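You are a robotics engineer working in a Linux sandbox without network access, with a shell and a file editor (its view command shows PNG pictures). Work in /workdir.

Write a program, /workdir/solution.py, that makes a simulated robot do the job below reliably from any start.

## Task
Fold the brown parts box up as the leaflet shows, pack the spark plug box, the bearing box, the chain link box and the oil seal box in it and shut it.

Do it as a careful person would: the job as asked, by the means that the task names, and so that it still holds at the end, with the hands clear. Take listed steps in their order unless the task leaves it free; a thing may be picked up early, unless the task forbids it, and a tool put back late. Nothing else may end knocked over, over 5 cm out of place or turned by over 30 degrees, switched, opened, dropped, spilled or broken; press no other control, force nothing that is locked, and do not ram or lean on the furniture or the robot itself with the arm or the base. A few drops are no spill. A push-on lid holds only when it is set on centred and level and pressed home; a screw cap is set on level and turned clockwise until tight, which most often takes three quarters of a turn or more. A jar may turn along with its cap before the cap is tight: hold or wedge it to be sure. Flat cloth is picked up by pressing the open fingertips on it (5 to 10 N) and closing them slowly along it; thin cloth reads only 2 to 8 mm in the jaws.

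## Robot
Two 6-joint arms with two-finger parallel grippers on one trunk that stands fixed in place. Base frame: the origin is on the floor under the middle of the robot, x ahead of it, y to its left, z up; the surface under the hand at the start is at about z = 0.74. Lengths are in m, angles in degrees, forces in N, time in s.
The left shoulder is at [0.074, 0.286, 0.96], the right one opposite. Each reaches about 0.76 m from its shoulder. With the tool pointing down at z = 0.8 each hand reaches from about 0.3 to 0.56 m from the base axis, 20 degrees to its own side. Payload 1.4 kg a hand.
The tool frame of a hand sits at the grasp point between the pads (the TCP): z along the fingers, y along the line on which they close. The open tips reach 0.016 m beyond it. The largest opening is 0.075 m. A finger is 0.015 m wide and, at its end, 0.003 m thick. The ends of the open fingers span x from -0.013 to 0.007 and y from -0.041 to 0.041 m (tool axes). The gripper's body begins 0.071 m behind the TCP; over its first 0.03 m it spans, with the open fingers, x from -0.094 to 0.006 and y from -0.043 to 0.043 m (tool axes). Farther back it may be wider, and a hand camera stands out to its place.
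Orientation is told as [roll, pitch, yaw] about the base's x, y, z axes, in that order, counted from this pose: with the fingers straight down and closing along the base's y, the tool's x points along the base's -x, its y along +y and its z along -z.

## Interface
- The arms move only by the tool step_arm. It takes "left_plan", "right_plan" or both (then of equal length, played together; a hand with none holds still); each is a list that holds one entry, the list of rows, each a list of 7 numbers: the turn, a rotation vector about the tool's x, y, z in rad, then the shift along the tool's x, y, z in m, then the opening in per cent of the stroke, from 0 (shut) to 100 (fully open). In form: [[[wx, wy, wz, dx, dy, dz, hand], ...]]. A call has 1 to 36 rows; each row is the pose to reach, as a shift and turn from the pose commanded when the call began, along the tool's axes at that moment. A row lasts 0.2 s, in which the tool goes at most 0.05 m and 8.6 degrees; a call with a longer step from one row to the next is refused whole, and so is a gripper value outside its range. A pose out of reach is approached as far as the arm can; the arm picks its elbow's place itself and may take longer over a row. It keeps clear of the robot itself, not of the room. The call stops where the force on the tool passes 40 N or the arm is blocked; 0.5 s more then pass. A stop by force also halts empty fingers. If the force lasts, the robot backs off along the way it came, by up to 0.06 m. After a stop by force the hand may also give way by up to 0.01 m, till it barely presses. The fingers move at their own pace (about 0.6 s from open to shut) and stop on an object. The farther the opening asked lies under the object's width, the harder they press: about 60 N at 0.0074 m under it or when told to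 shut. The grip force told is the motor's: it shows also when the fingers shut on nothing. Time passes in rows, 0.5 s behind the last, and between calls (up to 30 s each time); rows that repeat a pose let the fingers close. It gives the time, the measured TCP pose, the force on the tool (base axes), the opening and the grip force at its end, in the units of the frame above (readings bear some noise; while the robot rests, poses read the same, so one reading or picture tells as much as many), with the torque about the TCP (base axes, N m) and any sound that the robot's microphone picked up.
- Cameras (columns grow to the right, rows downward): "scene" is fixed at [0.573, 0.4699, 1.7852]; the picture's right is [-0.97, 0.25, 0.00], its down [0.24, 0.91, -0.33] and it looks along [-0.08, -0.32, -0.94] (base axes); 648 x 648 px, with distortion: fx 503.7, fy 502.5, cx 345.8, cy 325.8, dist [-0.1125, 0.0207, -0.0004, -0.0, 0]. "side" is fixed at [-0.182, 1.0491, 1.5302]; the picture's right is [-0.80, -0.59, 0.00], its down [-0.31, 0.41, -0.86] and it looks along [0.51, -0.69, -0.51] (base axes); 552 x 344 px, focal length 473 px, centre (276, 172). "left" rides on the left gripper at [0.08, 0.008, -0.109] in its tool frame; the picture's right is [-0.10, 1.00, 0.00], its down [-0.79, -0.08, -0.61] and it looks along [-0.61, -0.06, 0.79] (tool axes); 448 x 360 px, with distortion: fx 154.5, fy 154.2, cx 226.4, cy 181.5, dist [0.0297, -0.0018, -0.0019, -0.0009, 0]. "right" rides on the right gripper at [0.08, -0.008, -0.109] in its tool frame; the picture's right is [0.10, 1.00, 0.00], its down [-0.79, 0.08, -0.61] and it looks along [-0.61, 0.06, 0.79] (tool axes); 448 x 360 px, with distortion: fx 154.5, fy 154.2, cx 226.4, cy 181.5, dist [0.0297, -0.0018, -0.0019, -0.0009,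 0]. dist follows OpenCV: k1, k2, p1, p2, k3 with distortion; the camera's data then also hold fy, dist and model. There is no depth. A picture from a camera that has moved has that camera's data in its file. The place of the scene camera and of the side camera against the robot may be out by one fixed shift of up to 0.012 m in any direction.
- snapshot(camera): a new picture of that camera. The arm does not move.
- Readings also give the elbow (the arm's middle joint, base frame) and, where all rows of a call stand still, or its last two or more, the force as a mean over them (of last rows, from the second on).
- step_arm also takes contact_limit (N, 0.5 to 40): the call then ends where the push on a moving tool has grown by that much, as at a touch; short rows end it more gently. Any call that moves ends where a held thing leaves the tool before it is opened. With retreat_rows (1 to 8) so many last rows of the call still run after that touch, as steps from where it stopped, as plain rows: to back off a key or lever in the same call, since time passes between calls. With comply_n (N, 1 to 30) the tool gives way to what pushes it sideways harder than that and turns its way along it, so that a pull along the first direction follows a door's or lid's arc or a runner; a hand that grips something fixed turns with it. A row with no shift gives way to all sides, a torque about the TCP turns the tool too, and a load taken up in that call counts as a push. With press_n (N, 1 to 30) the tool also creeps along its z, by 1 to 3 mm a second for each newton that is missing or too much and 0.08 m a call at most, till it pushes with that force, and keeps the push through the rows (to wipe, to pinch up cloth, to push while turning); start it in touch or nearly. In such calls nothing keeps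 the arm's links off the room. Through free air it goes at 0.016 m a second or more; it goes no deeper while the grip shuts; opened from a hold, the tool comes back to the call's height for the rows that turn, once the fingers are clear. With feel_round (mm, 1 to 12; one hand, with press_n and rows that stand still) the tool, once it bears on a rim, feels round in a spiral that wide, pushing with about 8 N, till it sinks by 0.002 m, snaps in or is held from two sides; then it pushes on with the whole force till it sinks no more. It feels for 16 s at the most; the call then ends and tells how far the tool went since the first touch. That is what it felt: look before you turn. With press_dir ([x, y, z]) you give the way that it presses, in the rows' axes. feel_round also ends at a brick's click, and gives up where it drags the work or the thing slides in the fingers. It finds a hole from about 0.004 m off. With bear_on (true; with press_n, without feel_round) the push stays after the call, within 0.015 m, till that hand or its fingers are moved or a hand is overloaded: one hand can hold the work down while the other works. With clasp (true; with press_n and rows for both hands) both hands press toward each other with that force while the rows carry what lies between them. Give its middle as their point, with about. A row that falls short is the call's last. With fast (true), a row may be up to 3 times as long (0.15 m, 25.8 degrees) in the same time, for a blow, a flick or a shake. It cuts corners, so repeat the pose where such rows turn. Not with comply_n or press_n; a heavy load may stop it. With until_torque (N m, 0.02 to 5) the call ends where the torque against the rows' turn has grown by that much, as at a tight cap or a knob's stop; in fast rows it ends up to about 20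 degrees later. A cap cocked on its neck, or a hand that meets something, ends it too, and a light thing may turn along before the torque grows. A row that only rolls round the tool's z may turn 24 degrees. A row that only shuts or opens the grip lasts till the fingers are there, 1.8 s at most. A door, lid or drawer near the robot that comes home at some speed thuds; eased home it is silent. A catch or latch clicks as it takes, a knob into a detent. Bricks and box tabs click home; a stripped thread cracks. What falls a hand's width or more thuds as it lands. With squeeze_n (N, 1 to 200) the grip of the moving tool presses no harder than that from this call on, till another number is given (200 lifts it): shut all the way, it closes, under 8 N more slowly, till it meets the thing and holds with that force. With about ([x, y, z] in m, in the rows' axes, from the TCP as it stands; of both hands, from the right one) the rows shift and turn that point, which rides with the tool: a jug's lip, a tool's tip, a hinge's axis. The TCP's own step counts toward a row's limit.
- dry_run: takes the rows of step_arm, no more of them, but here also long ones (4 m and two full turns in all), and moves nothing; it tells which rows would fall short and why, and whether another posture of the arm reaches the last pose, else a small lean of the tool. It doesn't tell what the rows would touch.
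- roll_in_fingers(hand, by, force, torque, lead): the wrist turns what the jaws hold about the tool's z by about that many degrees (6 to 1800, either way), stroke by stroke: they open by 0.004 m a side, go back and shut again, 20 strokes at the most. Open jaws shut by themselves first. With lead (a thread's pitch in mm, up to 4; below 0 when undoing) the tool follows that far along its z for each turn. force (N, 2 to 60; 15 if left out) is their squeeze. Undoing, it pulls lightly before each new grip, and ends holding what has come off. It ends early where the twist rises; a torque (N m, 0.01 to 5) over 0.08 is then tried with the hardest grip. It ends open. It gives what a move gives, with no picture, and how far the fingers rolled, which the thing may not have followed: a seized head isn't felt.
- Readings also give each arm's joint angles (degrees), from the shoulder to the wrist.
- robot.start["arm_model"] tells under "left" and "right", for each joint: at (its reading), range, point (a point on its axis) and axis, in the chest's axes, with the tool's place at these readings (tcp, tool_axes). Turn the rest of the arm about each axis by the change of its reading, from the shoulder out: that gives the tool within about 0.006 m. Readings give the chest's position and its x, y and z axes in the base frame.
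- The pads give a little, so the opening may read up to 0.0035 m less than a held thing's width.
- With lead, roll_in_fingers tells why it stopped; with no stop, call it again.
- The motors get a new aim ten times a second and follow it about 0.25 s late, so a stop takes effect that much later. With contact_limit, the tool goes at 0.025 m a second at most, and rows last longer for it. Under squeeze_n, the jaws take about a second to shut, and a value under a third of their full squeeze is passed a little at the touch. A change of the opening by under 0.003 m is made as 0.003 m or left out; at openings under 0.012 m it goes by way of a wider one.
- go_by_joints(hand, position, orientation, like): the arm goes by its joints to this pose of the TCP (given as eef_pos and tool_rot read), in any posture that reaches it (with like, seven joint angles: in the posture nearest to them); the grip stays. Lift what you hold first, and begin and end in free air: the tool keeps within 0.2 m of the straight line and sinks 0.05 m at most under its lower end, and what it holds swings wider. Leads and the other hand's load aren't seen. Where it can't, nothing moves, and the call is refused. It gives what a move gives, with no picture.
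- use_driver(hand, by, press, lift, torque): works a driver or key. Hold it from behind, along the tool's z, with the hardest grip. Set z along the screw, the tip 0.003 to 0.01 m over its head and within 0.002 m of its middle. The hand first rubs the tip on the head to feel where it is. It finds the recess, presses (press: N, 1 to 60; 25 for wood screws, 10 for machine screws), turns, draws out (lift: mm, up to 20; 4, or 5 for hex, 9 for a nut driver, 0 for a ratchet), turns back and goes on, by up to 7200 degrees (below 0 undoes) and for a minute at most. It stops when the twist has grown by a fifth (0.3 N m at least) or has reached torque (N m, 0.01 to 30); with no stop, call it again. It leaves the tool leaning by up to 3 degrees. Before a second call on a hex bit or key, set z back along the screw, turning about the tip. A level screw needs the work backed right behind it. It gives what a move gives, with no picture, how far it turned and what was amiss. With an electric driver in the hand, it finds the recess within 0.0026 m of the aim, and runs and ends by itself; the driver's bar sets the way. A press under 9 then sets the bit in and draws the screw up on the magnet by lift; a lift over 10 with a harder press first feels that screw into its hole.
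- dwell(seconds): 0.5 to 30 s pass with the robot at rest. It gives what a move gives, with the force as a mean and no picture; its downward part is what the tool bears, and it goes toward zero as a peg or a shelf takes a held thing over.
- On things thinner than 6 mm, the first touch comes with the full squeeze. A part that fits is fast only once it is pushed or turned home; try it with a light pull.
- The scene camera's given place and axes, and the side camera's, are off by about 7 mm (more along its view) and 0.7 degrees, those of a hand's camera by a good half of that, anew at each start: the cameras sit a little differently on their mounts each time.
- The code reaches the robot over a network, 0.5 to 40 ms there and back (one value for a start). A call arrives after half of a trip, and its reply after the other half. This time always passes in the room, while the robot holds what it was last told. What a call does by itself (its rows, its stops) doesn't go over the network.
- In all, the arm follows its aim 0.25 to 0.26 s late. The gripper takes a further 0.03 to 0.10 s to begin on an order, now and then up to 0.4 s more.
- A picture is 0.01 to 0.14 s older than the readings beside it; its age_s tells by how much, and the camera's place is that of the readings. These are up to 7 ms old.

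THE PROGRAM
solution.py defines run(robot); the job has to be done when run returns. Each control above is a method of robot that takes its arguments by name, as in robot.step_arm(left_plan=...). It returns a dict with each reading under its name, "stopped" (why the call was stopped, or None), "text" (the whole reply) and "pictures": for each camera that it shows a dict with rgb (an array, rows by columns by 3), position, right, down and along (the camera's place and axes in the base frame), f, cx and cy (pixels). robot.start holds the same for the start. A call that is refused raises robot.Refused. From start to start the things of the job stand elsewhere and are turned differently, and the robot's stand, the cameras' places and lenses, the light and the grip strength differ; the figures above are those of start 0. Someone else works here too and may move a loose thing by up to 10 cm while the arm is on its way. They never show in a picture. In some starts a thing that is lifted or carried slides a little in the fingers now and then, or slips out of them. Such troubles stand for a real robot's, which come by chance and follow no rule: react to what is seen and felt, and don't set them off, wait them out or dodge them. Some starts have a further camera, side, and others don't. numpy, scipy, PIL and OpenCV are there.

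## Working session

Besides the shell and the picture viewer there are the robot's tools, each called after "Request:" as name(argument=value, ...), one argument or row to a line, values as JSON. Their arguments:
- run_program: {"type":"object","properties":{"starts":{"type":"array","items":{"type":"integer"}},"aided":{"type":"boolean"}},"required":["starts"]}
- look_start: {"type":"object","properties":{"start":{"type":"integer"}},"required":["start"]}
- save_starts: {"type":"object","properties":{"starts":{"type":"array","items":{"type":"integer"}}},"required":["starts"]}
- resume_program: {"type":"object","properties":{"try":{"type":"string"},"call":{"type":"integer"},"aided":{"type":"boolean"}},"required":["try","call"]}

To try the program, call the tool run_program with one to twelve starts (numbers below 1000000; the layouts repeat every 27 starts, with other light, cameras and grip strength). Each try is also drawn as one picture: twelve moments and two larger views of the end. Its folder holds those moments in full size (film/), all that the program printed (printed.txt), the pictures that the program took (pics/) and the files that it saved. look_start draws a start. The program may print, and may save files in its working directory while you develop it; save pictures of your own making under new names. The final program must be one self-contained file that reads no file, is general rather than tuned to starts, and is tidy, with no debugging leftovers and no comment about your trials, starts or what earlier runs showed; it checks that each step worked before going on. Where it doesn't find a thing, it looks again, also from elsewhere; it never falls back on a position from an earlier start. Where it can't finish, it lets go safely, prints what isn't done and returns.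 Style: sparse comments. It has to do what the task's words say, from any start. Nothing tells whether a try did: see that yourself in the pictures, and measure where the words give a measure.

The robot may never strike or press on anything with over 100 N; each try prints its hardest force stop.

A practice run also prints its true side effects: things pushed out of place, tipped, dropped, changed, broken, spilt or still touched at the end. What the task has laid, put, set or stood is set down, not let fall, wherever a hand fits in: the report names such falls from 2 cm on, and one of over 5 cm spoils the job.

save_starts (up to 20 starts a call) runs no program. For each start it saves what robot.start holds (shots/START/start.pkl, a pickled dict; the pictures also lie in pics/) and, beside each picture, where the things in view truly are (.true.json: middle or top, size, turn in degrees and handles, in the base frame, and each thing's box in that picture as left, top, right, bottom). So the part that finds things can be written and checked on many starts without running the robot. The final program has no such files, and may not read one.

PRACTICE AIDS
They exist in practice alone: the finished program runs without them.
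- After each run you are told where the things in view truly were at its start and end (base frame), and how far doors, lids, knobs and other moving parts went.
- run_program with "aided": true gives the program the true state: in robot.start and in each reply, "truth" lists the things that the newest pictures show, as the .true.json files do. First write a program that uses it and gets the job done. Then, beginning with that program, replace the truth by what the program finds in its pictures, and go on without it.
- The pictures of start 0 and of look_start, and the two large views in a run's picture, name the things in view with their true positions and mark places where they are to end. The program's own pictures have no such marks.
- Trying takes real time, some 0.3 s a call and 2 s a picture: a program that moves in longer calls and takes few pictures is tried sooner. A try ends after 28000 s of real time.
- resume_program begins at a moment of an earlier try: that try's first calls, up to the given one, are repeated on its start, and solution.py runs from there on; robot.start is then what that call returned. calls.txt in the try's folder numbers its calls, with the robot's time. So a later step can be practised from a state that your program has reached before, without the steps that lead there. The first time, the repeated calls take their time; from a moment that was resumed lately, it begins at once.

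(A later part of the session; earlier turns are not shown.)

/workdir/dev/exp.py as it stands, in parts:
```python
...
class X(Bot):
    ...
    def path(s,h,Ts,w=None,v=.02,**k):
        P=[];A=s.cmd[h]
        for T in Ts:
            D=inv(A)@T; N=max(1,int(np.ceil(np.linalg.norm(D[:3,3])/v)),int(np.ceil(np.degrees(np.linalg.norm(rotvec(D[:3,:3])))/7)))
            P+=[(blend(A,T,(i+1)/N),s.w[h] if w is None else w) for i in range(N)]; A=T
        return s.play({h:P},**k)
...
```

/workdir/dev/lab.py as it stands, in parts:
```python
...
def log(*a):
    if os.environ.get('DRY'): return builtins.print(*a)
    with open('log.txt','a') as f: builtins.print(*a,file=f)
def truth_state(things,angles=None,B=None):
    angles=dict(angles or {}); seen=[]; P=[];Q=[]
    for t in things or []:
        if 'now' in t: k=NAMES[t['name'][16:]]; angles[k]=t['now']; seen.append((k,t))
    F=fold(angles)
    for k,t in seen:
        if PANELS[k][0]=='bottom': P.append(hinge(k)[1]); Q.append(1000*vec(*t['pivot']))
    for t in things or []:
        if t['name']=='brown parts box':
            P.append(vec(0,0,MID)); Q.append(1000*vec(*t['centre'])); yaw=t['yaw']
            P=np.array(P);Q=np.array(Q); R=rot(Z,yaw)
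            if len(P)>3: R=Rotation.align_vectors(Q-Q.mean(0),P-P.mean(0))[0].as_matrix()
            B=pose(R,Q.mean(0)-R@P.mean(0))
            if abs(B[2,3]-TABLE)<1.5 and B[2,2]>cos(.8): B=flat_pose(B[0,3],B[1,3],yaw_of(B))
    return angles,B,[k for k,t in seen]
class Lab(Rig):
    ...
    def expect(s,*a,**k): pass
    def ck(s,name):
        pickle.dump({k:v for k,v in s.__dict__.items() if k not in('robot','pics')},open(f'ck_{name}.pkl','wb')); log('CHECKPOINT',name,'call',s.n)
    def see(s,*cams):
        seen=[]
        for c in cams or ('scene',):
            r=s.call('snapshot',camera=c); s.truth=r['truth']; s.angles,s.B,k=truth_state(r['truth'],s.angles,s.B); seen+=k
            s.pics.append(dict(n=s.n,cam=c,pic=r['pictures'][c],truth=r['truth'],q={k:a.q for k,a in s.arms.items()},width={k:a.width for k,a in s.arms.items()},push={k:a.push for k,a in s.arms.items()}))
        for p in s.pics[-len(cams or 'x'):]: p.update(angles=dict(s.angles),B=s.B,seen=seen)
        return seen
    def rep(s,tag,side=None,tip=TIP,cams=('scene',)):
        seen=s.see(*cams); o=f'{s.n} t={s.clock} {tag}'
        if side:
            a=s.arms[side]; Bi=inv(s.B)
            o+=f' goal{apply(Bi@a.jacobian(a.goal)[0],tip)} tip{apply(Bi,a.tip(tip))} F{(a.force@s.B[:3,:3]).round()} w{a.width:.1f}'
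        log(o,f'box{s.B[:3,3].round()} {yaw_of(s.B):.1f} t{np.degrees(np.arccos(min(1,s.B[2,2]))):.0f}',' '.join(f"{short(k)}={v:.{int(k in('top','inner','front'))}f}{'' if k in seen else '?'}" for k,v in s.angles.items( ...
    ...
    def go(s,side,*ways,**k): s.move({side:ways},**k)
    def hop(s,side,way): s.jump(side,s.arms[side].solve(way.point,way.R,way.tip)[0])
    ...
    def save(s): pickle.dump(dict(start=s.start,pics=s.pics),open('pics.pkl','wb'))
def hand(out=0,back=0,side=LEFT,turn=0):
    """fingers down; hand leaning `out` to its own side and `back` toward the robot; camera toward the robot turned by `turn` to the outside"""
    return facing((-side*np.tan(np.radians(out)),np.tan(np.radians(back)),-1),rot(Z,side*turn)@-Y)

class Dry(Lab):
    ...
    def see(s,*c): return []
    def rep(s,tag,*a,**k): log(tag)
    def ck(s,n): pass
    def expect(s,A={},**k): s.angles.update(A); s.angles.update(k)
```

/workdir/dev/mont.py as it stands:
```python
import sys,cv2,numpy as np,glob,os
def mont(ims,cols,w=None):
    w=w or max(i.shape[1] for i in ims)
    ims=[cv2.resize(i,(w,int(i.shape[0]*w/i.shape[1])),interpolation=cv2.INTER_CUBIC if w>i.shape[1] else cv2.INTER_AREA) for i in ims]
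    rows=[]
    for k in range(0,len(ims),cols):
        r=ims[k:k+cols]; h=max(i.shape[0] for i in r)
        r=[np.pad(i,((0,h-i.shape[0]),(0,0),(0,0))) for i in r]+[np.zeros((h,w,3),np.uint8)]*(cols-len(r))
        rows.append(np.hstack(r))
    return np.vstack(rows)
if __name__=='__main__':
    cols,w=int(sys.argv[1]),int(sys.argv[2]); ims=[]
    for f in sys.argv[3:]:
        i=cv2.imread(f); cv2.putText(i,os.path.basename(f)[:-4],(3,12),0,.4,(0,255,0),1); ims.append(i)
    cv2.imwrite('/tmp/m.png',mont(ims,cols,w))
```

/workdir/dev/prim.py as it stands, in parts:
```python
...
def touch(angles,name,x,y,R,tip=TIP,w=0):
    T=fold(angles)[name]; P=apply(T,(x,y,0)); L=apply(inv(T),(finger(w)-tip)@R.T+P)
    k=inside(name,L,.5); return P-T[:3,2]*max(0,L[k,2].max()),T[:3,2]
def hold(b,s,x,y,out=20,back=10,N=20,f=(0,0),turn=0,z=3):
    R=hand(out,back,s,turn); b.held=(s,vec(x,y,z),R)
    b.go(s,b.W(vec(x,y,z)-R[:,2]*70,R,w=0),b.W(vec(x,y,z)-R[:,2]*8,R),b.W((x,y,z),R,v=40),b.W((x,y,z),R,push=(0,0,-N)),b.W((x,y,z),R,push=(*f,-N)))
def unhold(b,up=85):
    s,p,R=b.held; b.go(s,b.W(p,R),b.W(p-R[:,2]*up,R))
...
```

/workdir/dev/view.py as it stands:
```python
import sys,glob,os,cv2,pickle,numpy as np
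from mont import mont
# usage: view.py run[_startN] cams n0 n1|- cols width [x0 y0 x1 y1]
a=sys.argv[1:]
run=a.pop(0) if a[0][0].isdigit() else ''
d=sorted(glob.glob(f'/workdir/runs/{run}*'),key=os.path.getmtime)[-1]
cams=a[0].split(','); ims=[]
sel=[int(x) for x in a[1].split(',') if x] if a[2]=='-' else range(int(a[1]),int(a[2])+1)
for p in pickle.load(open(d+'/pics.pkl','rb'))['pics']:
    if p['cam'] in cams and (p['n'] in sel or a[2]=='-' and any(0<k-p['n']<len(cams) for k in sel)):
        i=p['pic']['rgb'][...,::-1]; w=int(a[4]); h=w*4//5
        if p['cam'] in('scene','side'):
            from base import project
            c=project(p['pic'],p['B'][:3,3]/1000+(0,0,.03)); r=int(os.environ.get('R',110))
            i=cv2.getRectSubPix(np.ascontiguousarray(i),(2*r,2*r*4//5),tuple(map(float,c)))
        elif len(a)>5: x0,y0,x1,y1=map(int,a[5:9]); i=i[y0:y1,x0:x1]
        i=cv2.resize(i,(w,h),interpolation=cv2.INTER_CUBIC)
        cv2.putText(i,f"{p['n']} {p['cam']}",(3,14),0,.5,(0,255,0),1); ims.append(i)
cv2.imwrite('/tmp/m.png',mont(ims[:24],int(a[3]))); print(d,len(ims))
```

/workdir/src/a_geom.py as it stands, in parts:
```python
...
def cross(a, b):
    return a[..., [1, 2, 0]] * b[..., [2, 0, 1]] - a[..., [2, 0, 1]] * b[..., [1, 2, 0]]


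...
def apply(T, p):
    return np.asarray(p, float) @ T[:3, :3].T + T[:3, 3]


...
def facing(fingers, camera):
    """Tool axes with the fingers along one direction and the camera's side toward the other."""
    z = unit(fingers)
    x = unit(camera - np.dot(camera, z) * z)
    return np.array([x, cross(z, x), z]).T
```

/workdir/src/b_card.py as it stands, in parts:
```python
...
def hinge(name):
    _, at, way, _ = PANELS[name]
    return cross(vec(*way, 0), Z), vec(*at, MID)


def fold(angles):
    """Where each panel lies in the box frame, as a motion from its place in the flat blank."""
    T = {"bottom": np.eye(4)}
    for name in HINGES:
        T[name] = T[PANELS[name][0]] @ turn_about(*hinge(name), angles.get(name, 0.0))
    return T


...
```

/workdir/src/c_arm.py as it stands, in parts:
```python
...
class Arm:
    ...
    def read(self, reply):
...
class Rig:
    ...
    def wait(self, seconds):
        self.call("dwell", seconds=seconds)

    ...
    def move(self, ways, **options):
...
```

```bash
cd /workdir; cat >> dev/prim.py <<'E'
O=vec(0,0,0)
def rais(b,s):
    W=b.W; cam=(b.arms[s].name,); A=dict(b.angles); R=hand(48,12,s)
    def at(a,l=0,f=2.5,dx=0,gap=0):
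        p,n=touch({**A,'back':a,'lid':l},'lid' if 0 else ('wing',s),s*116,212,R); return W(p+(s*dx,0,0)-n*gap,R,w=0,push=f*n,v=100)
    a0=A['back']; p=apply(inv(b.B),at(a0,gap=5).point)
    b.go(s,W(p+(s*40,0,70),R,w=0),at(a0,0,0,30,5),at(a0,0,0,0,5),*[at(a) for a in np.linspace(a0,90,9)],at(90,8)); b.rep('raised',s,TIP,cam+('scene',))
    b.go(s,*[at(a,0,0) for a in (80,65,50)],at(40,0,0),at(40,0,0,40)); b.expect(back=45); b.rep('off',s,TIP,cam+('scene',))
def flap_way(b,s,A,dx=0,**k):
    T=fold(A)['flap']; return b.W(apply(T,(s*(72+dx),280,1.5)),T[:3,:3]@facing(-s*X,-Y),O,**k)
def chain(b,s,*stops):
    cam=(b.arms[s].name,); A=dict(b.angles); K=('back','lid','flap'); v=vec(*[A.get(k,0) for k in K])
    at=lambda v,**k: flap_way(b,s,dict(zip(K,v)),**k)
    b.hop(s,at(v,dx=60)); b.go(s,at(v,dx=60,w=45),at(v,v=100)); b.go(s,*[at(v,w=0)]*5,squeeze_n=30); b.rep('grip',s,O,cam)
    for st in stops:
        st=vec(*st); n=int(np.abs(st-v).max()/10)+1
        b.go(s,*[at(v+(st-v)*t,v=120) for t in np.linspace(0,1,n+1)[1:]]); v=st; b.rep(f'chain{st}',s,O,cam+('scene',))
    b.go(s,at(v,w=45),at(v,w=45),at(v,dx=60),squeeze_n=200); b.expect(dict(zip(K,v))); b.rep('off',s,O,cam+('scene',))
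def wings(b):
    W=b.W; A=dict(b.angles); S=(LEFT,RIGHT); cams=('left','right')
    R0=lambda s: facing((-s*sin(30),-cos(30),0),s*X)
    def at(s,a,up=0,**k):
        T=fold({**A,('wing',s):a})['wing',s]; R=T[:3,:3]@R0(s); return W(apply(T,(s*122,218,1.5))-R[:,2]*up,R,TIP,**k)
    a0={s:A.get(('wing',s),0) for s in S}
    for s in S: b.hop(s,at(s,a0[s],60))
    b.move({s:[at(s,a0[s],60,w=40),at(s,a0[s],v=80)] for s in S}); b.move({s:[at(s,a0[s],w=0)]*5 for s in S},squeeze_n=25); b.rep('grip',RIGHT,TIP,cams)
    b.move({s:[at(s,a) for a in np.linspace(a0[s],100,11)[1:]] for s in S}); b.rep('twist',RIGHT,TIP,cams+('scene',))
    b.move({s:[at(s,a) for a in (85,70,55)]+[at(s,55,w=30)]*2+[at(s,55,55)] for s in S},squeeze_n=200); b.rep('off',RIGHT,TIP,cams+('scene',)); b.ck('twisted')
    pinch_wings(b)
def pinch_wings(b):
    W=b.W; A=dict(b.angles); S=(LEFT,RIGHT); cams=('left','right'); T=fold(A)['lid']
    def at(s,u,n,up=0,back=6,**k):
        R=T[:3,:3]@facing((-s*sin(30),-cos(30),0),s*X)
        return W(apply(T,(s*(92.5+u),220,(n-back)/2))-R[:,2]*up,R,TIP,w=n+back,**k)
    b.move({s:[at(s,45,14,55),at(s,45,14,v=80)] for s in S})
    for st in ([(30,20),(15,25),(0,27)],[(-12,25),(-22,20)],[(-26,10),(-26,-6),(-26,-6),(-26,-6)]):
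        b.move({s:[at(s,*p,v=60) for p in st] for s in S}); b.rep(f'pinch{st[-1]}',RIGHT,TIP,cams)
    b.move({s:[at(s,-22,20),at(s,-12,25),at(s,10,27),at(s,25,27),at(s,25,27,60)] for s in S}); b.rep('off',RIGHT,TIP,cams+('scene',))
E
cat > solution.py <<'E'
import sys
sys.path.insert(0,'/workdir/dev')
from prim import *
def run(robot):
    b=Lab(robot,0,('044','tilted')); W=b.W
    try:
        hold(b,LEFT,-35,-42,22,20,N=18)
        rais(b,RIGHT); b.ck('raised')
        chain(b,RIGHT,(45,45,0),(45,95,0),(45,48,0)); b.ck('lidup')
        unhold(b,100)
        wings(b); b.ck('wings')
    except Failed as e: log(e)
    finally: b.save()
E
cat > /tmp/d.py <<'E'
import os; os.environ['DRY']='1'
import sys; sys.path[:0]=['/workdir','/workdir/dev']
import prim,solution
from prim import *
def L(robot,start,ck):
    d=pickle.load(open(f'/workdir/runs/{ck[0]}_start{start}/ck_{ck[1]}.pkl','rb'))
    b=Dry(d['B'],d['angles']); b.arms=d['arms']; b.held=d.get('held'); b.save=lambda:0; return b
solution.Lab=L; solution.run(None)
E
python /tmp/d.py
```

```text
   body 157 at row 3/13
raised
offTraceback (most recent call last):
  File "/tmp/d.py", line 8, in <module>
    solution.Lab=L; solution.run(None)
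                    ~~~~~~~~~~~~^^^^^^
  File "/workdir/solution.py", line 9, in run
    chain(b,RIGHT,(45,45,0),(45,95,0),(45,48,0)); b.ck('lidup')
    ~~~~~^^^^^^^^^^^^^^^^^^^^^^^^^^^^^^^^^^^^^^^
  File "/workdir/dev/prim.py", line 128, in chain
    b.hop(s,at(v,dx=60)); b.go(s,at(v,dx=60,w=45),at(v,v=100)); b.go(s,*[at(v,w=0)]*5,squeeze_n=30); b.rep('grip',s,O,cam)
                                                  ~~^^^^^^^^^
TypeError: chain.<locals>.<lambda>() got multiple values for argument 'v'
```

```bash
cd /workdir; sed -i 's/at=lambda v,\*\*k: flap_way(b,s,dict(zip(K,v)),\*\*k)/at=lambda a,**k: flap_way(b,s,dict(zip(K,a)),**k)/' dev/prim.py; sed -i 's/hold(b,LEFT,-35,-42,22,20,N=18)/hold(b,LEFT,-35,-35,22,15,N=18,turn=45)/' solution.py; python /tmp/d.py
```

```text
raised
off
grip
chain[45. 45.  0.]
   lean off right [0, 0, 0, 1, 3, 5]
chain[45. 95.  0.]
chain[45. 48.  0.]
off
grip
twist
off
pinch(0, 27)
pinch(-22, 20)
pinch(-26, -6)
off
```

Request:
resume_program(
  try="044_start0",
  call=160,
  aided=true,
)

```text
start 0: the program ran to its end; ended at 295 s after 52 calls; force stops 0; side effects: pk box lid is still touched; pk box flap is still touched; pk box right dust is still touched; picture: runs/047_start0/film.png
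truly, at the start (base frame, m): brown parts box middle [0.434, 0.036, 0.741], turned -108.0 degrees; spark plug box middle [0.468, -0.346, 0.76], turned 53.0 degrees; brown parts box inside top [0.436, 0.035, 0.743], turned -108.0 degrees; bearing box middle [0.519, -0.279, 0.758], turned 53.0 degrees; chain link box middle [0.375, -0.276, 0.758], turned 53.0 degrees; oil seal box middle [0.427, -0.209, 0.757], turned 53.0 degrees; brown parts box inner wall middle [0.287, 0.083, 0.741], turned to -0.0 degrees (shut 90.0, open 0.0); brown parts box wall top middle [0.314, 0.074, 0.741], turned to -0.0 degrees (shut 90.0, open 0.0); brown parts box front wall middle [0.341, 0.066, 0.741], turned to -0.0 degrees (shut 90.0, open 0.0); brown parts box right front ear middle [0.304, -0.051, 0.741], turned to -0.0 degrees (shut 90.0, open 0.0); brown parts box right side middle [0.397, -0.08, 0.741], turned to 0.0 degrees (shut 90.0, open 0.0); brown parts box left front ear middle [0.378, 0.182, 0.741], turned to -0.0 degrees (shut 90.0, open 0.0); order board middle [0.449, -0.276, 0.744], turned 53.0 degrees; brown parts box left side middle [0.471, 0.152, 0.741], turned to 0.0 degrees (shut 90.0, open 0.0); brown parts box back wall middle [0.527, 0.006, 0.741], turned to -0.0 degrees (shut 90.0, open 0.0); brown parts box right back ear middle [0.489, -0.11, 0.741], turned to 0.0 degrees (shut 90.0, open 0.0)
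truly, at the end (base frame, m): brown parts box middle [0.412, -0.013, 0.757], turned -126.0 degrees; spark plug box middle [0.469, -0.347, 0.76], turned 52.0 degrees; brown parts box inside top [0.413, -0.014, 0.759], turned -126.0 degrees; bearing box middle [0.521, -0.28, 0.758], turned 52.0 degrees; chain link box middle [0.377, -0.276, 0.758], turned 52.0 degrees; oil seal box middle [0.429, -0.209, 0.757], turned 52.0 degrees; brown parts box right lid wing middle [0.485, -0.175, 0.829], turned to 140.6 degrees (shut 90.0, open 0.0); brown parts box lid flap middle [0.575, -0.157, 0.897], turned to 4.8 degrees (shut 90.0, open 0.0); brown parts box lid middle [0.536, -0.116, 0.831], turned to 22.6 degrees (shut 90.0, open 0.0); brown parts box left lid wing middle [0.585, -0.03, 0.86], turned to 59.7 degrees (shut 90.0, open 0.0); brown parts box right back ear middle [0.426, -0.111, 0.773], turned to 88.0 degrees (shut 90.0, open 0.0); brown parts box back wall middle [0.488, -0.069, 0.77], turned to 25.5 degrees (shut 90.0, open 0.0); brown parts box left back ear middle [0.504, -0.002, 0.794], turned to 88.4 degrees (shut 90.0, open 0.0); brown parts box left side middle [0.465, 0.062, 0.798], turned to 90.4 degrees (shut 90.0, open 0.0); order board middle [0.45, -0.276, 0.744], turned 52.0 degrees; brown parts box right side middle [0.354, -0.093, 0.768], turned to 90.3 degrees (shut 90.0, open 0.0)
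truly, parts that move: brown parts box inner wall turns from 90 (shut) to 0 (open) degrees: -0 at the start, -0 to 99.2 on the way, 99.1 at the end; brown parts box wall top turns from 90 (shut) to 0 (open) degrees: -0 at the start, -0 to 80 on the way, 80 at the end; brown parts box front wall turns from 90 (shut) to 0 (open) degrees: -0 at the start, -0 to 89.5 on the way, 89.5 at the end; brown parts box right front ear turns from 90 (shut) to 0 (open) degrees: -0 at the start, -0 to -0 on the way, -0 at the end; brown parts box right side turns from 90 (shut) to 0 (open) degrees: 0 at the start, 0 to 90.6 on the way, 90.3 at the end; brown parts box left front ear turns from 90 (shut) to 0 (open) degrees: -0 at the start, -0 to 89.6 on the way, 89.6 at the end; brown parts box left side turns from 90 (shut) to 0 (open) degrees: 0 at the start, 0 to 90.4 on the way, 90.4 at the end; brown parts box back wall turns from 90 (shut) to 0 (open) degrees: -0 at the start, -0.8 to 90.1 on the way, 25.5 at the end
```

```bash
cd /workdir; dev/l2; cd dev; R=130 python view.py scene 160 230 4 330
```

```text
== 047_start0
164 raised goal[117.1 66.6 142.2] tip[119.6 66.3 137.2] F[ 1 8 -2] w0.0 box[372 24 740] -90.1 t0 Rs=90? Ls=90 back=90 Rbe=90 Lbe=90 Rw=4 lid=8
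167 off goal[156.7 197.6 69.4] tip[156.8 198.8 68.9] F[ -1 -12 2] w0.0 box[372 24 740] -90.0 t0 Rs=90 Ls=90 back=34 Rbe=89 Lbe=90 lid=8?
CHECKPOINT raised call 167
171 grip goal[ 72.6 231.1 134.4] tip[ 72.7 233.5 134.8] F[1 8 1] w2.4 box[372 24 740] -89.9 t0 Rs=90? Ls=90 back=39 Rbe=89? Lbe=90 flap=2
174 chain[45 45 0] goal[ 71.8 107.7 194.9] tip[ 73.3 113.5 205.6] F[3 4 4] w2.4 box[372 24 740] -89.9 t0 Rs=90? Ls=90 back=69 Rbe=89? Lbe=90 lid=11 flap=12
177 chain[45 95 0] goal[ 72.4 -14 138.7] tip[ 73.6 1 157.8] F[7 6 5] w2.4 box[373 24 740] -89.5 t0 Rs=90 Ls=90 back=69? Rbe=89? Lbe=90 lid=78 flap=18
180 chain[45 48 0] goal[ 72 99.1 194.7] tip[ 73.8 99.8 196.6] F[ 1 -4 3] w2.4 box[373 24 740] -89.4 t0 Rs=90? Ls=90 back=47 Rbe=89? Lbe=90 lid=46 flap=2
183 off goal[132.3 98.6 194.7] tip[131.6 98.6 192.8] F[ 0 5 -2] w45.2 box[373 24 740] -89.1 t0 Rs=90 Ls=90 back=39 Rbe=89? Lbe=90 lid=46? flap=3
CHECKPOINT lidup call 183
190 grip goal[112.4 115.6 136.4] tip[112.5 113.7 134.1] F[ 2 -8 -1] w2.4 box[360 18 753] -90.3 t9 Rs=90 Ls=90 back=28 Rbe=88 Lbe=89 lid=64 flap=3
194 twist goal[ 92.3 102.4 135 ] tip[ 91.8 101.8 135.8] F[ 5 -6 0] w2.4 box[356 37 755] -97.4 t11 Rs=90 Ls=90 back=29 Rbe=88 Lbe=89 Rw=91 lid=58 Lw=103 flap=-3
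198 off goal[125 129.2 175.8] tip[125.7 131.3 175.5] F[-3 4 -1] w30.0 box[350 47 740] -101.9 t0 Rs=90 Ls=90 back=31 Rbe=88 Lbe=89 Rw=45 lid=39 Lw=52 flap=2
CHECKPOINT twisted call 198
 lean off left [20, 13]
 lean off left [12, 12, 11]
202 pinch(0, 27) goal[ 95.1 138.6 124.3] tip[101.4 135.7 123.4] F[ 9 -9 0] w32.0 box[350 51 741] -102.3 t1 Rs=90 Ls=90 back=29 Rbe=88 Lbe=89 Rw=90 lid=42 Lw=94 flap=2
 lean off left [12, 12]
205 pinch(-22, 20) goal[ 54.2 135.3 130.4] tip[ 66.5 130.7 126.8] F[ 10 -10 -2] w26.4 box[338 37 752] -102.7 t9 Rs=90 Ls=90 back=27 Rbe=88 Lbe=89 Rw=145 lid=48 Lw=95 flap=2
 lean off left [20, 21, 21, 21]
208 pinch(-26, -6) goal[ 56 104.7 130.4] tip[ 58.5 116.8 128.3] F[ 6 -3 -1] w7.6 box[373 44 770] -112.3 t25 Rs=90 Ls=90 back=27 Rbe=88 Lbe=89 Rw=172 lid=64 Lw=116 flap=2
 lean off left [48, 48, 49, 50, 60]
 lean off right [9, 8, 7, 6, 13]
212 off goal[ 53.8 180.3 109.7] tip[ 51.8 182.4 107.4] F[-8 9 -4] w32.4 box[412 -13 756] -125.9 t9 Rs=90 Ls=90 back=26 Rbe=88 Lbe=88 Rw=141 lid=23 Lw=60 flap=5
CHECKPOINT wings call 212
/workdir/runs/047_start0 9
```

View /tmp/m.png

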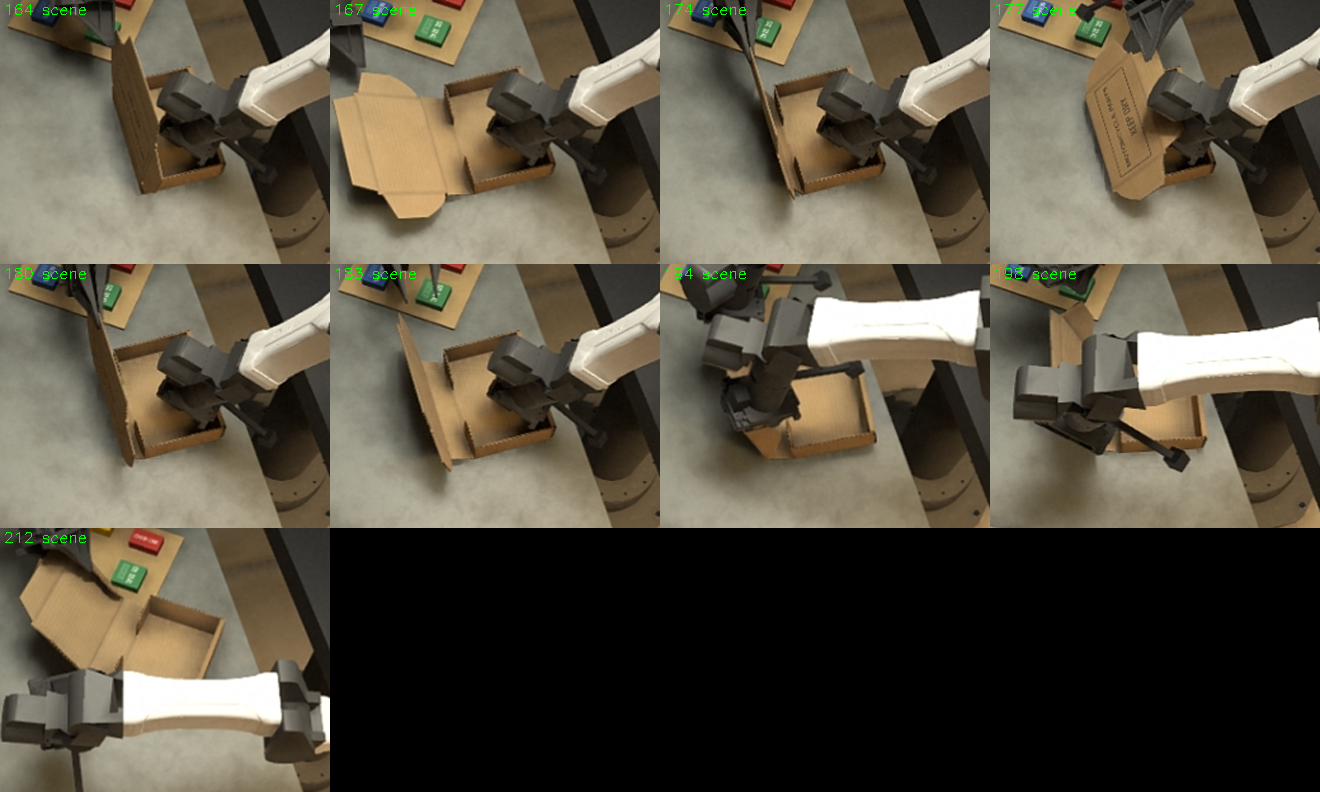

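```bash
cd /workdir; cat >> dev/prim.py <<'E'
def wing(b,s,to=110):
    W=b.W; cam=(b.arms[s].name,); k=('wing',s); b.see(*cam,'scene'); A=dict(b.angles)
    R0=facing((-s*sin(35),-cos(35),0),s*X)
    def at(a,up=0,**kw):
        T=fold({**A,k:a})[k]; R=T[:3,:3]@R0; return W(apply(T,(s*120,216,1.5))-R[:,2]*up,R,TIP,**kw)
    a0=A.get(k,0)
    b.hop(s,at(a0,60)); b.go(s,at(a0,60,w=40),at(a0,v=80)); b.go(s,*[at(a0,w=0)]*5,squeeze_n=25); b.rep('grip',s,TIP,cam)
    b.go(s,*[at(a) for a in np.linspace(a0,to,11)[1:]]); b.rep('twist',s,TIP,cam)
    b.go(s,*[at(a) for a in (90,75,60)],*[at(60,w=30)]*2,at(60,55),squeeze_n=200); b.expect({k:58}); b.rep('off',s,TIP,cam+('scene',))
    T=fold(b.angles)['lid']; R=T[:3,:3]@R0
    def on(u,n,up=0,back=6,**kw): return W(apply(T,(s*(92.5+u),220,(n-back)/2))-R[:,2]*up,R,TIP,w=n+back,**kw)
    b.go(s,on(45,20,55),on(45,20,v=80))
    for st in ([(25,24),(10,27),(0,27)],[(-12,25),(-22,20)],[(-26,10),(-26,-6),(-26,-6),(-26,-6)]):
        b.go(s,*[on(*p,v=60) for p in st]); b.rep(f'pinch{st[-1]}',s,TIP,cam)
    b.go(s,on(-24,15),on(-18,25),on(-5,32),on(15,32),on(30,32),on(30,32,60)); b.expect({k:96}); b.rep('off',s,TIP,cam+('scene',))
E
cat > solution.py <<'E'
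import sys
sys.path.insert(0,'/workdir/dev')
from prim import *
def run(robot):
    b=Lab(robot,0,('047','raised')); W=b.W
    try:
        b.angles['lid']=0
        chain(b,RIGHT,(40,45,0),(22,118,0),(40,56,0)); b.ck('lidup')
        wing(b,RIGHT); b.ck('wingR')
        unhold(b,100); b.go(LEFT,W((-170,0,150),hand(20,10,LEFT,45)))
        b.go(RIGHT,W((150,0,150),hand(20,10,RIGHT,45)))
        hold(b,RIGHT,35,-35,22,15,N=18,turn=45)
        wing(b,LEFT); b.ck('wingL')
        unhold(b,100); b.go(RIGHT,W((190,0,150),hand(30,10,RIGHT,45))); b.go(LEFT,W((-170,0,150),hand(20,10,LEFT,45)))
        hold(b,LEFT,-35,-35,22,15,N=18,turn=45); b.see('scene','right')
        chain(b,RIGHT,(35,45,60),(30,35,140),(40,50,80)); b.ck('flap')
    except Failed as e: log(e)
    finally: b.save()
E
python /tmp/d.py
```

```text
grip
chain[40. 45.  0.]
   lean off right [0, 0, 0, 0, 1, 2, 3, 5]
chain[ 22. 118.   0.]
chain[40. 56.  0.]
off
grip
twist
off
pinch(0, 27)
pinch(-22, 20)
pinch(-26, -6)
off
grip
twist
off
pinch(0, 27)
pinch(-22, 20)
pinch(-26, -6)
off
grip
chain[35. 45. 60.]
chain[ 30.  35. 140.]
chain[40. 50. 80.]
off
```

Request:
resume_program(
  try="047_start0",
  call=167,
  aided=true,
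)

```text
start 0: the program ran to its end; ended at 351 s after 84 calls; force stops 0; side effects: pk box is still touched; pk box inner is still touched; picture: runs/048_start0/film.png
truly, at the start (base frame, m): brown parts box middle [0.434, 0.036, 0.741], turned -108.0 degrees; spark plug box middle [0.468, -0.346, 0.76], turned 53.0 degrees; brown parts box inside top [0.436, 0.035, 0.743], turned -108.0 degrees; bearing box middle [0.519, -0.279, 0.758], turned 53.0 degrees; chain link box middle [0.375, -0.276, 0.758], turned 53.0 degrees; oil seal box middle [0.427, -0.209, 0.757], turned 53.0 degrees; brown parts box inner wall middle [0.287, 0.083, 0.741], turned to -0.0 degrees (shut 90.0, open 0.0); brown parts box wall top middle [0.314, 0.074, 0.741], turned to -0.0 degrees (shut 90.0, open 0.0); brown parts box front wall middle [0.341, 0.066, 0.741], turned to -0.0 degrees (shut 90.0, open 0.0); brown parts box right front ear middle [0.304, -0.051, 0.741], turned to -0.0 degrees (shut 90.0, open 0.0); brown parts box right side middle [0.397, -0.08, 0.741], turned to 0.0 degrees (shut 90.0, open 0.0); brown parts box left front ear middle [0.378, 0.182, 0.741], turned to -0.0 degrees (shut 90.0, open 0.0); order board middle [0.449, -0.276, 0.744], turned 53.0 degrees; brown parts box left side middle [0.471, 0.152, 0.741], turned to 0.0 degrees (shut 90.0, open 0.0); brown parts box back wall middle [0.527, 0.006, 0.741], turned to -0.0 degrees (shut 90.0, open 0.0); brown parts box right back ear middle [0.489, -0.11, 0.741], turned to 0.0 degrees (shut 90.0, open 0.0)
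truly, at the end (base frame, m): brown parts box middle [0.396, 0.033, 0.741], turned -82.0 degrees; spark plug box middle [0.468, -0.346, 0.76], turned 53.0 degrees; brown parts box inside top [0.398, 0.033, 0.743], turned -82.0 degrees; bearing box middle [0.519, -0.279, 0.758], turned 53.0 degrees; chain link box middle [0.375, -0.276, 0.758], turned 53.0 degrees; oil seal box middle [0.427, -0.209, 0.757], turned 53.0 degrees; brown parts box inner wall middle [0.332, 0.024, 0.769], turned to 99.1 degrees (shut 90.0, open 0.0); brown parts box front wall middle [0.325, 0.023, 0.767], turned to 89.6 degrees (shut 90.0, open 0.0); brown parts box wall top middle [0.328, 0.023, 0.793], turned to 80.0 degrees (shut 90.0, open 0.0); brown parts box left side middle [0.382, 0.128, 0.767], turned to 90.4 degrees (shut 90.0, open 0.0); brown parts box right lid wing middle [0.546, -0.038, 0.829], turned to 91.8 degrees (shut 90.0, open 0.0); brown parts box left back ear middle [0.454, 0.11, 0.767], turned to 89.3 degrees (shut 90.0, open 0.0); brown parts box back wall middle [0.491, 0.047, 0.75], turned to 20.5 degrees (shut 90.0, open 0.0); brown parts box right side middle [0.41, -0.063, 0.767], turned to 90.3 degrees (shut 90.0, open 0.0); brown parts box right back ear middle [0.474, -0.024, 0.767], turned to 88.7 degrees (shut 90.0, open 0.0); brown parts box lid flap middle [0.59, 0.061, 0.893], turned to 4.8 degrees (shut 90.0, open 0.0)
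truly, parts that move: brown parts box inner wall turns from 90 (shut) to 0 (open) degrees: -0 at the start, -0 to 99.2 on the way, 99.1 at the end; brown parts box wall top turns from 90 (shut) to 0 (open) degrees: -0 at the start, -0 to 80 on the way, 80 at the end; brown parts box front wall turns from 90 (shut) to 0 (open) degrees: -0 at the start, -0 to 89.6 on the way, 89.6 at the end; brown parts box right front ear turns from 90 (shut) to 0 (open) degrees: -0 at the start, -0 to 89.6 on the way, 89.6 at the end; brown parts box right side turns from 90 (shut) to 0 (open) degrees: 0 at the start, 0 to 90.4 on the way, 90.3 at the end; brown parts box left front ear turns from 90 (shut) to 0 (open) degrees: -0 at the start, -0 to 89.6 on the way, 89.6 at the end; brown parts box left side turns from 90 (shut) to 0 (open) degrees: 0 at the start, 0 to 90.4 on the way, 90.4 at the end; brown parts box back wall turns from 90 (shut) to 0 (open) degrees: -0 at the start, -0 to 90.1 on the way, 20.5 at the end
```

```bash
cd /workdir; dev/l2 | sed -E 's/ (Rs|Ls|Rbe|Lbe)=[-0-9.?]+//g'; cd dev; R=130 python view.py scene 160 290 5 270
```

```text
== 048_start0
171 grip goal[ 72.4 244 117.7] tip[ 71.4 243.6 115.9] F[ 2 -15 3] w2.4 box[372 24 740] -89.9 t0 back=35
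174 chain[40 45 0] goal[ 71 124.8 191 ] tip[ 70.5 129 196.9] F[-1 5 2] w2.4 box[372 23 740] -90.1 t0 back=67 lid=9 flap=10
 lean off right [0, 0, 0, 0, 1, 2, 3, 5]
177 chain[ 22 118 0] goal[ 71.9 -1.7 121.8] tip[ 70.3 10.1 147 ] F[-3 4 5] w2.4 box[372 23 740] -90.0 t0 back=42 lid=85 flap=22
180 chain[40 56 0] goal[ 71.9 94.1 190.8] tip[ 71 95.3 192.2] F[ 2 -3 2] w2.4 box[372 23 740] -89.9 t0 back=48 lid=46 flap=3
183 off goal[131.9 94.6 190.8] tip[130.8 95.2 192 ] F[-0 5 -3] w45.2 box[372 23 740] -90.0 t0 back=40 lid=46? flap=5
CHECKPOINT lidup call 183
189 grip goal[120 116.2 127.3] tip[121 116.8 124.6] F[ 2 -9 -0] w2.4 box[373 23 740] -90.0 t0 back=40? Rw=2 lid=47 flap=5
191 twist goal[ 82.8 91.4 129.1] tip[ 83.1 90.7 127.9] F[ 7 -4 -0] w2.4 box[373 23 740] -90.0 t0 back=40? Rw=108 lid=46
194 off goal[121.8 69.6 175.7] tip[119.6 72 175.7] F[-4 5 0] w30.0 box[373 23 740] -90.2 t0 back=40 Rw=54 lid=46? flap=4
197 pinch(0, 27) goal[ 92.9 107.6 132 ] tip[ 99.9 107.1 130.3] F[ 6 -9 0] w33.2 box[373 23 740] -90.0 t0 back=40? Rw=91 lid=47 flap=4
199 pinch(-22, 20) goal[ 76.4 106.3 131.8] tip[ 89 106.1 128.3] F[ 9 -8 -0] w25.6 box[376 25 740] -88.0 t0 back=40? Rw=113 lid=54 flap=4
201 pinch(-26, -6) goal[ 75.6 116.5 130.9] tip[ 87.4 118.1 126.3] F[2 6 4] w3.6 box[380 28 740] -85.0 t0 back=40? Rw=172 lid=56 flap=4
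204 off goal[156.5 109.5 181.2] tip[154.9 113.2 181.5] F[ 1 -9 -1] w38.4 box[380 28 740] -85.2 t0 back=37 Rw=92 lid=56? flap=4
CHECKPOINT wingR call 204
214 grip goal[-119.3 125.9 124.7] tip[-119.9 127.5 122.1] F[-0 3 1] w2.4 box[380 29 740] -85.2 t0 back=36 Rw=92? lid=45 flap=4
 gap 22 at row 19/20
216 twist goal[-82.8 100.1 128.4] tip[-82.6 99.5 127 ] F[-5 -5 0] w2.4 box[380 29 740] -85.2 t0 back=36 Rw=92? lid=46 Lw=108 flap=4
219 off goal[-122.1 81.4 176.6] tip[-120 84.7 177.5] F[ 1 -2 -3] w30.0 box[380 29 740] -85.2 t0 back=36 Rw=92? lid=46? Lw=54 flap=4
222 pinch(0, 27) goal[-92.7 116.8 129.4] tip[-98.6 115.6 126.7] F[-5 -8 -1] w33.2 box[380 29 740] -85.3 t0 back=35 Rw=92? lid=49 Lw=89 flap=4
224 pinch(-22, 20) goal[-76 116.1 128.9] tip[-87.7 114.9 126.3] F[-8 -9 0] w26.0 box[383 27 740] -87.0 t0 back=33 Rw=92? lid=51 Lw=115 flap=4
226 pinch(-26, -6) goal[-73.6 127.5 127.1] tip[-86.2 128.1 124.2] F[ -6 -12 -0] w3.6 box[386 25 740] -89.1 t0 back=32 Rw=92? lid=51 Lw=172 flap=4
229 off goal[-156.9 121.4 178.4] tip[-155.5 125.9 177.6] F[ 0 -9 -2] w38.4 box[386 25 740] -89.1 t0 back=35 Rw=92? lid=51? Lw=92 flap=4
CHECKPOINT wingL call 229
239 grip goal[ 93.6 101.5 187.7] tip[ 93.3 105.1 188.3] F[-0 -1 1] w0.0 box[396 33 740] -81.8 t0 back=34 Rw=92 lid=45 Lw=92? flap=5
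242 chain[35 45 60] goal[ 72 117.4 177.2] tip[ 70.9 114.8 175.6] F[1 0 3] w0.0 box[396 33 740] -81.8 t0 back=34 Rw=92 lid=45 Lw=92? flap=5
245 chain[ 30 35 140] goal[ 71.5 149.4 136.5] tip[ 71.3 147.8 135.9] F[-0 -5 4] w0.0 box[396 33 740] -81.8 t0 back=14 Rw=93 lid=40 Lw=92? flap=5
248 chain[40 50 80] goal[ 72 86.1 171.1] tip[ 71.1 84.5 175.1] F[ 0 4 -3] w0.0 box[396 33 740] -81.8 t0 back=20 Rw=92 lid=39 Lw=92? flap=5
 lean off right [0, 0, 7]
251 off goal[132 86.2 171.1] tip[133.6 85.8 166.7] F[ 1 6 -4] w44.8 box[396 33 740] -81.8 t0 back=20 Rw=92 lid=39? Lw=92? flap=5
CHECKPOINT flap call 251
/workdir/runs/048_start0 15
```

View /tmp/m.png

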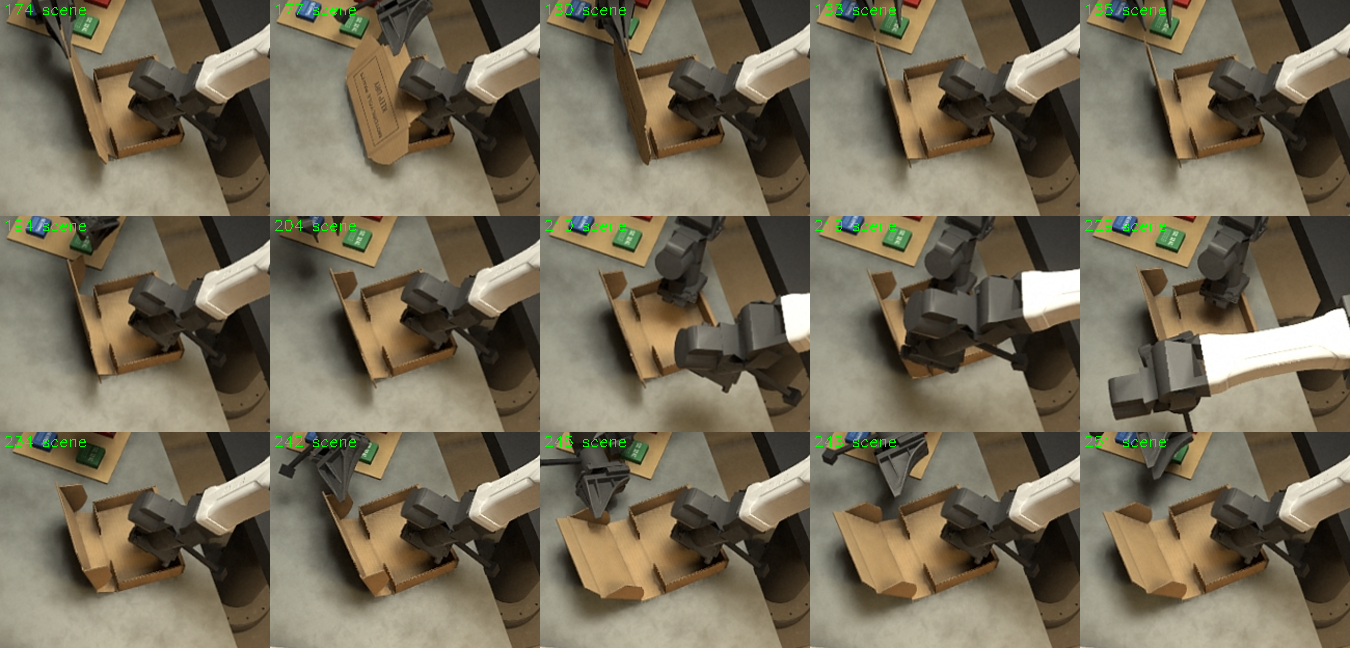

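```bash
cd /workdir; python - <<'E'
s=open('dev/prim.py').read()
s=s.replace("b.hop(s,at(v,dx=60)); b.go(s,at(v,dx=60,w=45),at(v,v=100));","b.hop(s,at(v,dx=110)); b.go(s,at(v,dx=60,w=55)); b.rep('near',s,O,cam); v=vec(*[b.angles.get(k,0) for k in K]); b.go(s,at(v,dx=50),at(v,v=100));")
s+='''
def shut(b,s):
    W=b.W; A=dict(b.angles); cams=('scene','left','right'); Ra=hand(35,30,-s,90); Rb=hand(35,12,s,60)
    def lid(a,l,r=105,f=2,gap=0,v=80):
        p,n=touch({**A,'back':a,'lid':l},'lid',s*20,122.7+r,Rb); return W(p-n*gap,Rb,w=0,push=f*n,v=v)
    def flap(l,a,f=3,gap=0,y=293):
        p,n=touch({**A,'back':90,'lid':l,'flap':a},'flap',-s*15,y,Ra); return W(p-n*gap,Ra,w=0,push=f*n,v=60)
    a0,l0,f0=A['back'],A['lid'],A['flap']
    b.go(-s,W((-s*60,-110,130),Ra,w=0),W((-s*15,-85,60),Ra),W((-s*15,-77,42),Ra,v=50))
    p=apply(inv(b.B),lid(a0,l0,gap=15).point); b.hop(s,W(p+(s*30,10,70),Rb)); b.go(s,W(p+(s*30,10,70),Rb,w=0),W(p,Rb)); b.rep('behind',s,TIP,cams)
    b.go(s,*[lid(a,l0) for a in np.linspace(a0,90,7)]); b.rep('back up',s,TIP,cams)
    b.go(s,*[lid(90,l,f=3) for l in np.linspace(l0,62,4)]); b.rep('e28',s,TIP,cams); b.ck('e28')
    b.go(-s,W((-s*15,-100,60),Ra),flap(62,f0,0,15),*[flap(62,a) for a in np.linspace(f0,104,5)]); b.rep('flap in',-s,TIP,cams)
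    b.move({s:[lid(90,l,f=8,v=30) for l in (66,70,74,78)],-s:[W((-s*15,-59,62),Ra,push=3*Y,v=30)]*4}); b.rep('e12',-s,TIP,cams)
    b.go(-s,W((-s*25,-85,70),Ra),W((-s*70,-100,130),Ra)); b.rep('A off',s,TIP,cams)
    b.go(s,*[lid(90,l,f=10,v=30) for l in (82,86,90)],lid(90,90,f=15)); b.rep('e0',s,TIP,cams)
    b.go(s,lid(90,90,f=0),lid(90,90,f=0,gap=30),W((s*120,0,150),Rb)); b.rep('off',s,TIP,cams); b.wait(5); b.rep('later',s,TIP,cams+('side',))
'''
open('dev/prim.py','w').write(s)
E
cat > solution.py <<'E'
import sys
sys.path.insert(0,'/workdir/dev')
from prim import *
def run(robot):
    b=Lab(robot,0,('048','wingL')); W=b.W
    try:
        unhold(b,100); b.go(RIGHT,W((210,0,170),hand(50,10,RIGHT,45))); b.go(LEFT,W((-170,0,150),hand(20,10,LEFT,45)))
        hold(b,LEFT,-35,-35,22,15,N=18,turn=45); b.rep('held',LEFT,TIP,('scene','right','left'))
        chain(b,RIGHT,(35,45,60),(30,35,140),(40,50,80)); b.expect(flap=75); b.ck('flap')
        unhold(b,100); b.see('left','right','scene')
        shut(b,RIGHT)
    except Failed as e: log(e)
    finally: b.save()
E
python /tmp/d.py
```

```text
held
   lean off right [5]
near
grip
chain[35. 45. 60.]
chain[ 30.  35. 140.]
chain[40. 50. 80.]
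off
behind
back up
e28
   body 179 at row 0/11
flap in
   gap 24 at row 8/9
e12
A off
e0
off
later
```

Request:
resume_program(
  try="048_start0",
  call=229,
  aided=true,
)

```text
start 0: the program ran to its end; ended at 337 s after 11 calls; force stops 0; side effects: pk box is still touched; picture: runs/049_start0/film.png
truly, at the start (base frame, m): brown parts box middle [0.434, 0.036, 0.741], turned -108.0 degrees; spark plug box middle [0.468, -0.346, 0.76], turned 53.0 degrees; brown parts box inside top [0.436, 0.035, 0.743], turned -108.0 degrees; bearing box middle [0.519, -0.279, 0.758], turned 53.0 degrees; chain link box middle [0.375, -0.276, 0.758], turned 53.0 degrees; oil seal box middle [0.427, -0.209, 0.757], turned 53.0 degrees; brown parts box inner wall middle [0.287, 0.083, 0.741], turned to -0.0 degrees (shut 90.0, open 0.0); brown parts box wall top middle [0.314, 0.074, 0.741], turned to -0.0 degrees (shut 90.0, open 0.0); brown parts box front wall middle [0.341, 0.066, 0.741], turned to -0.0 degrees (shut 90.0, open 0.0); brown parts box right front ear middle [0.304, -0.051, 0.741], turned to -0.0 degrees (shut 90.0, open 0.0); brown parts box right side middle [0.397, -0.08, 0.741], turned to 0.0 degrees (shut 90.0, open 0.0); brown parts box left front ear middle [0.378, 0.182, 0.741], turned to -0.0 degrees (shut 90.0, open 0.0); order board middle [0.449, -0.276, 0.744], turned 53.0 degrees; brown parts box left side middle [0.471, 0.152, 0.741], turned to 0.0 degrees (shut 90.0, open 0.0); brown parts box back wall middle [0.527, 0.006, 0.741], turned to -0.0 degrees (shut 90.0, open 0.0); brown parts box right back ear middle [0.489, -0.11, 0.741], turned to 0.0 degrees (shut 90.0, open 0.0)
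truly, at the end (base frame, m): brown parts box middle [0.386, 0.025, 0.741], turned -89.0 degrees; spark plug box middle [0.468, -0.346, 0.76], turned 53.0 degrees; brown parts box inside top [0.388, 0.025, 0.743], turned -89.0 degrees; bearing box middle [0.519, -0.279, 0.758], turned 53.0 degrees; chain link box middle [0.375, -0.276, 0.758], turned 53.0 degrees; oil seal box middle [0.427, -0.209, 0.757], turned 53.0 degrees; brown parts box left front ear middle [0.317, 0.091, 0.767], turned to 89.6 degrees (shut 90.0, open 0.0); brown parts box inner wall middle [0.322, 0.024, 0.769], turned to 99.1 degrees (shut 90.0, open 0.0); brown parts box front wall middle [0.315, 0.024, 0.767], turned to 89.5 degrees (shut 90.0, open 0.0); brown parts box wall top middle [0.318, 0.024, 0.793], turned to 80.0 degrees (shut 90.0, open 0.0); brown parts box left side middle [0.385, 0.122, 0.767], turned to 90.4 degrees (shut 90.0, open 0.0); brown parts box right lid wing middle [0.495, -0.065, 0.843], turned to 91.7 degrees (shut 90.0, open 0.0); brown parts box left back ear middle [0.454, 0.094, 0.767], turned to 89.4 degrees (shut 90.0, open 0.0); brown parts box lid flap middle [0.526, 0.027, 0.922], turned to 4.2 degrees (shut 90.0, open 0.0); brown parts box back wall middle [0.479, 0.027, 0.756], turned to 34.9 degrees (shut 90.0, open 0.0); brown parts box right side middle [0.388, -0.071, 0.767], turned to 90.3 degrees (shut 90.0, open 0.0)
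truly, parts that move: brown parts box inner wall turns from 90 (shut) to 0 (open) degrees: -0 at the start, -0 to 99.1 on the way, 99.1 at the end; brown parts box wall top turns from 90 (shut) to 0 (open) degrees: -0 at the start, -0 to 80 on the way, 80 at the end; brown parts box front wall turns from 90 (shut) to 0 (open) degrees: -0 at the start, -0 to 89.6 on the way, 89.5 at the end; brown parts box right front ear turns from 90 (shut) to 0 (open) degrees: -0 at the start, -0 to 89.6 on the way, 89.6 at the end; brown parts box right side turns from 90 (shut) to 0 (open) degrees: 0 at the start, 0 to 90.3 on the way, 90.3 at the end; brown parts box left front ear turns from 90 (shut) to 0 (open) degrees: -0 at the start, -0 to 89.6 on the way, 89.6 at the end; brown parts box left side turns from 90 (shut) to 0 (open) degrees: 0 at the start, 0 to 90.4 on the way, 90.4 at the end; brown parts box back wall turns from 90 (shut) to 0 (open) degrees: -0 at the start, -0 to 67.2 on the way, 34.9 at the end
```

```bash
cd /workdir; dev/l2 | sed -E 's/ (Rs|Ls)=[-0-9.?]+//g'; cd dev; R=110 python view.py scene 230 390 5 300
```

```text
== 049_start0
236 held goal[-35 -35 3] tip[-41.3 -40.2 0.4] F[-6 -6 29] w0.0 box[386 25 740] -89.1 t0 back=35 Rbe=89 Lbe=89 Rw=92? lid=51? Lw=92 flap=4?
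 lean off right [5]
239 near goal[132 122.1 187.7] tip[131.5 120.8 185 ] F[ 3 8 -2] w55.2 box[386 25 740] -89.1 t0 back=35 Rbe=89? Lbe=89 Rw=92 lid=51? Lw=92? flap=4
 # 240 ["right hand out of reach, approached as far as the arm can: row 1 (row 1: the arm can't take that pose from this posture; short by 0.007 m and 2.0 degrees)"] [array([-5., 5., 30]), array([ 6., -1., -1])]
the arm stopped: out of reach
/workdir/runs/049_start0 1
```

View /tmp/m.png

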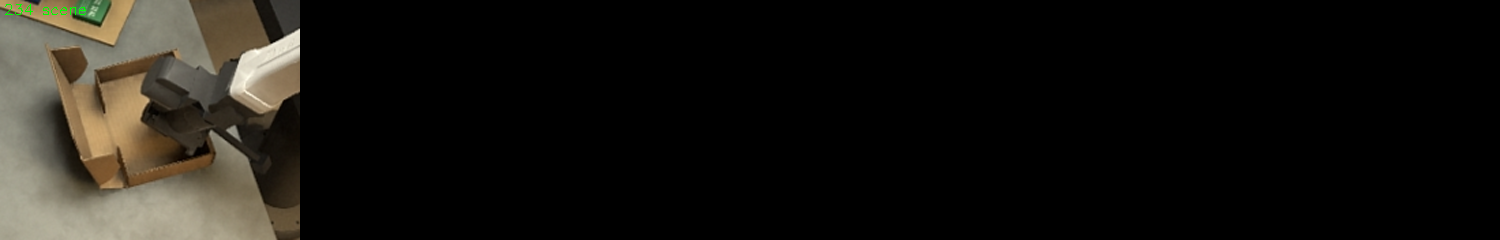

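```bash
cd /workdir; python - <<'E'
s=open('dev/prim.py').read()
s=s.replace("b.hop(s,at(v,dx=110))","b.hop(s,at(v,dx=60))")
open('dev/prim.py','w').write(s)
s=open('dev/lab.py').read()
s=s.replace("    return angles,B,[k for k,t in seen]","""    K=[k for k,t in seen]; kids=[(k,1000*vec(*t['pivot'])) for k,t in seen if PANELS[k][0]=='lid' or k=='lid']
    if kids and B is not None and not('lid' in K and 'back' in K):
        free=[k for k in('back','lid') if k not in K]
        def res(x):
            F=fold({**angles,**dict(zip(free,x))}); o=[]
            for k,p in kids:
                ax,h=hinge(k); T=B@F[PANELS[k][0]]; o+=list(cross(T[:3,:3]@ax,p-apply(T,h)))
            return np.r_[o,.001*(x-x0)]
        x0=vec(*[angles.get(k,0) for k in free]); angles.update(zip(free,least_squares(res,x0).x))
    return angles,B,K""")
open('dev/lab.py','w').write(s)
E
```

```text
(no output)
```

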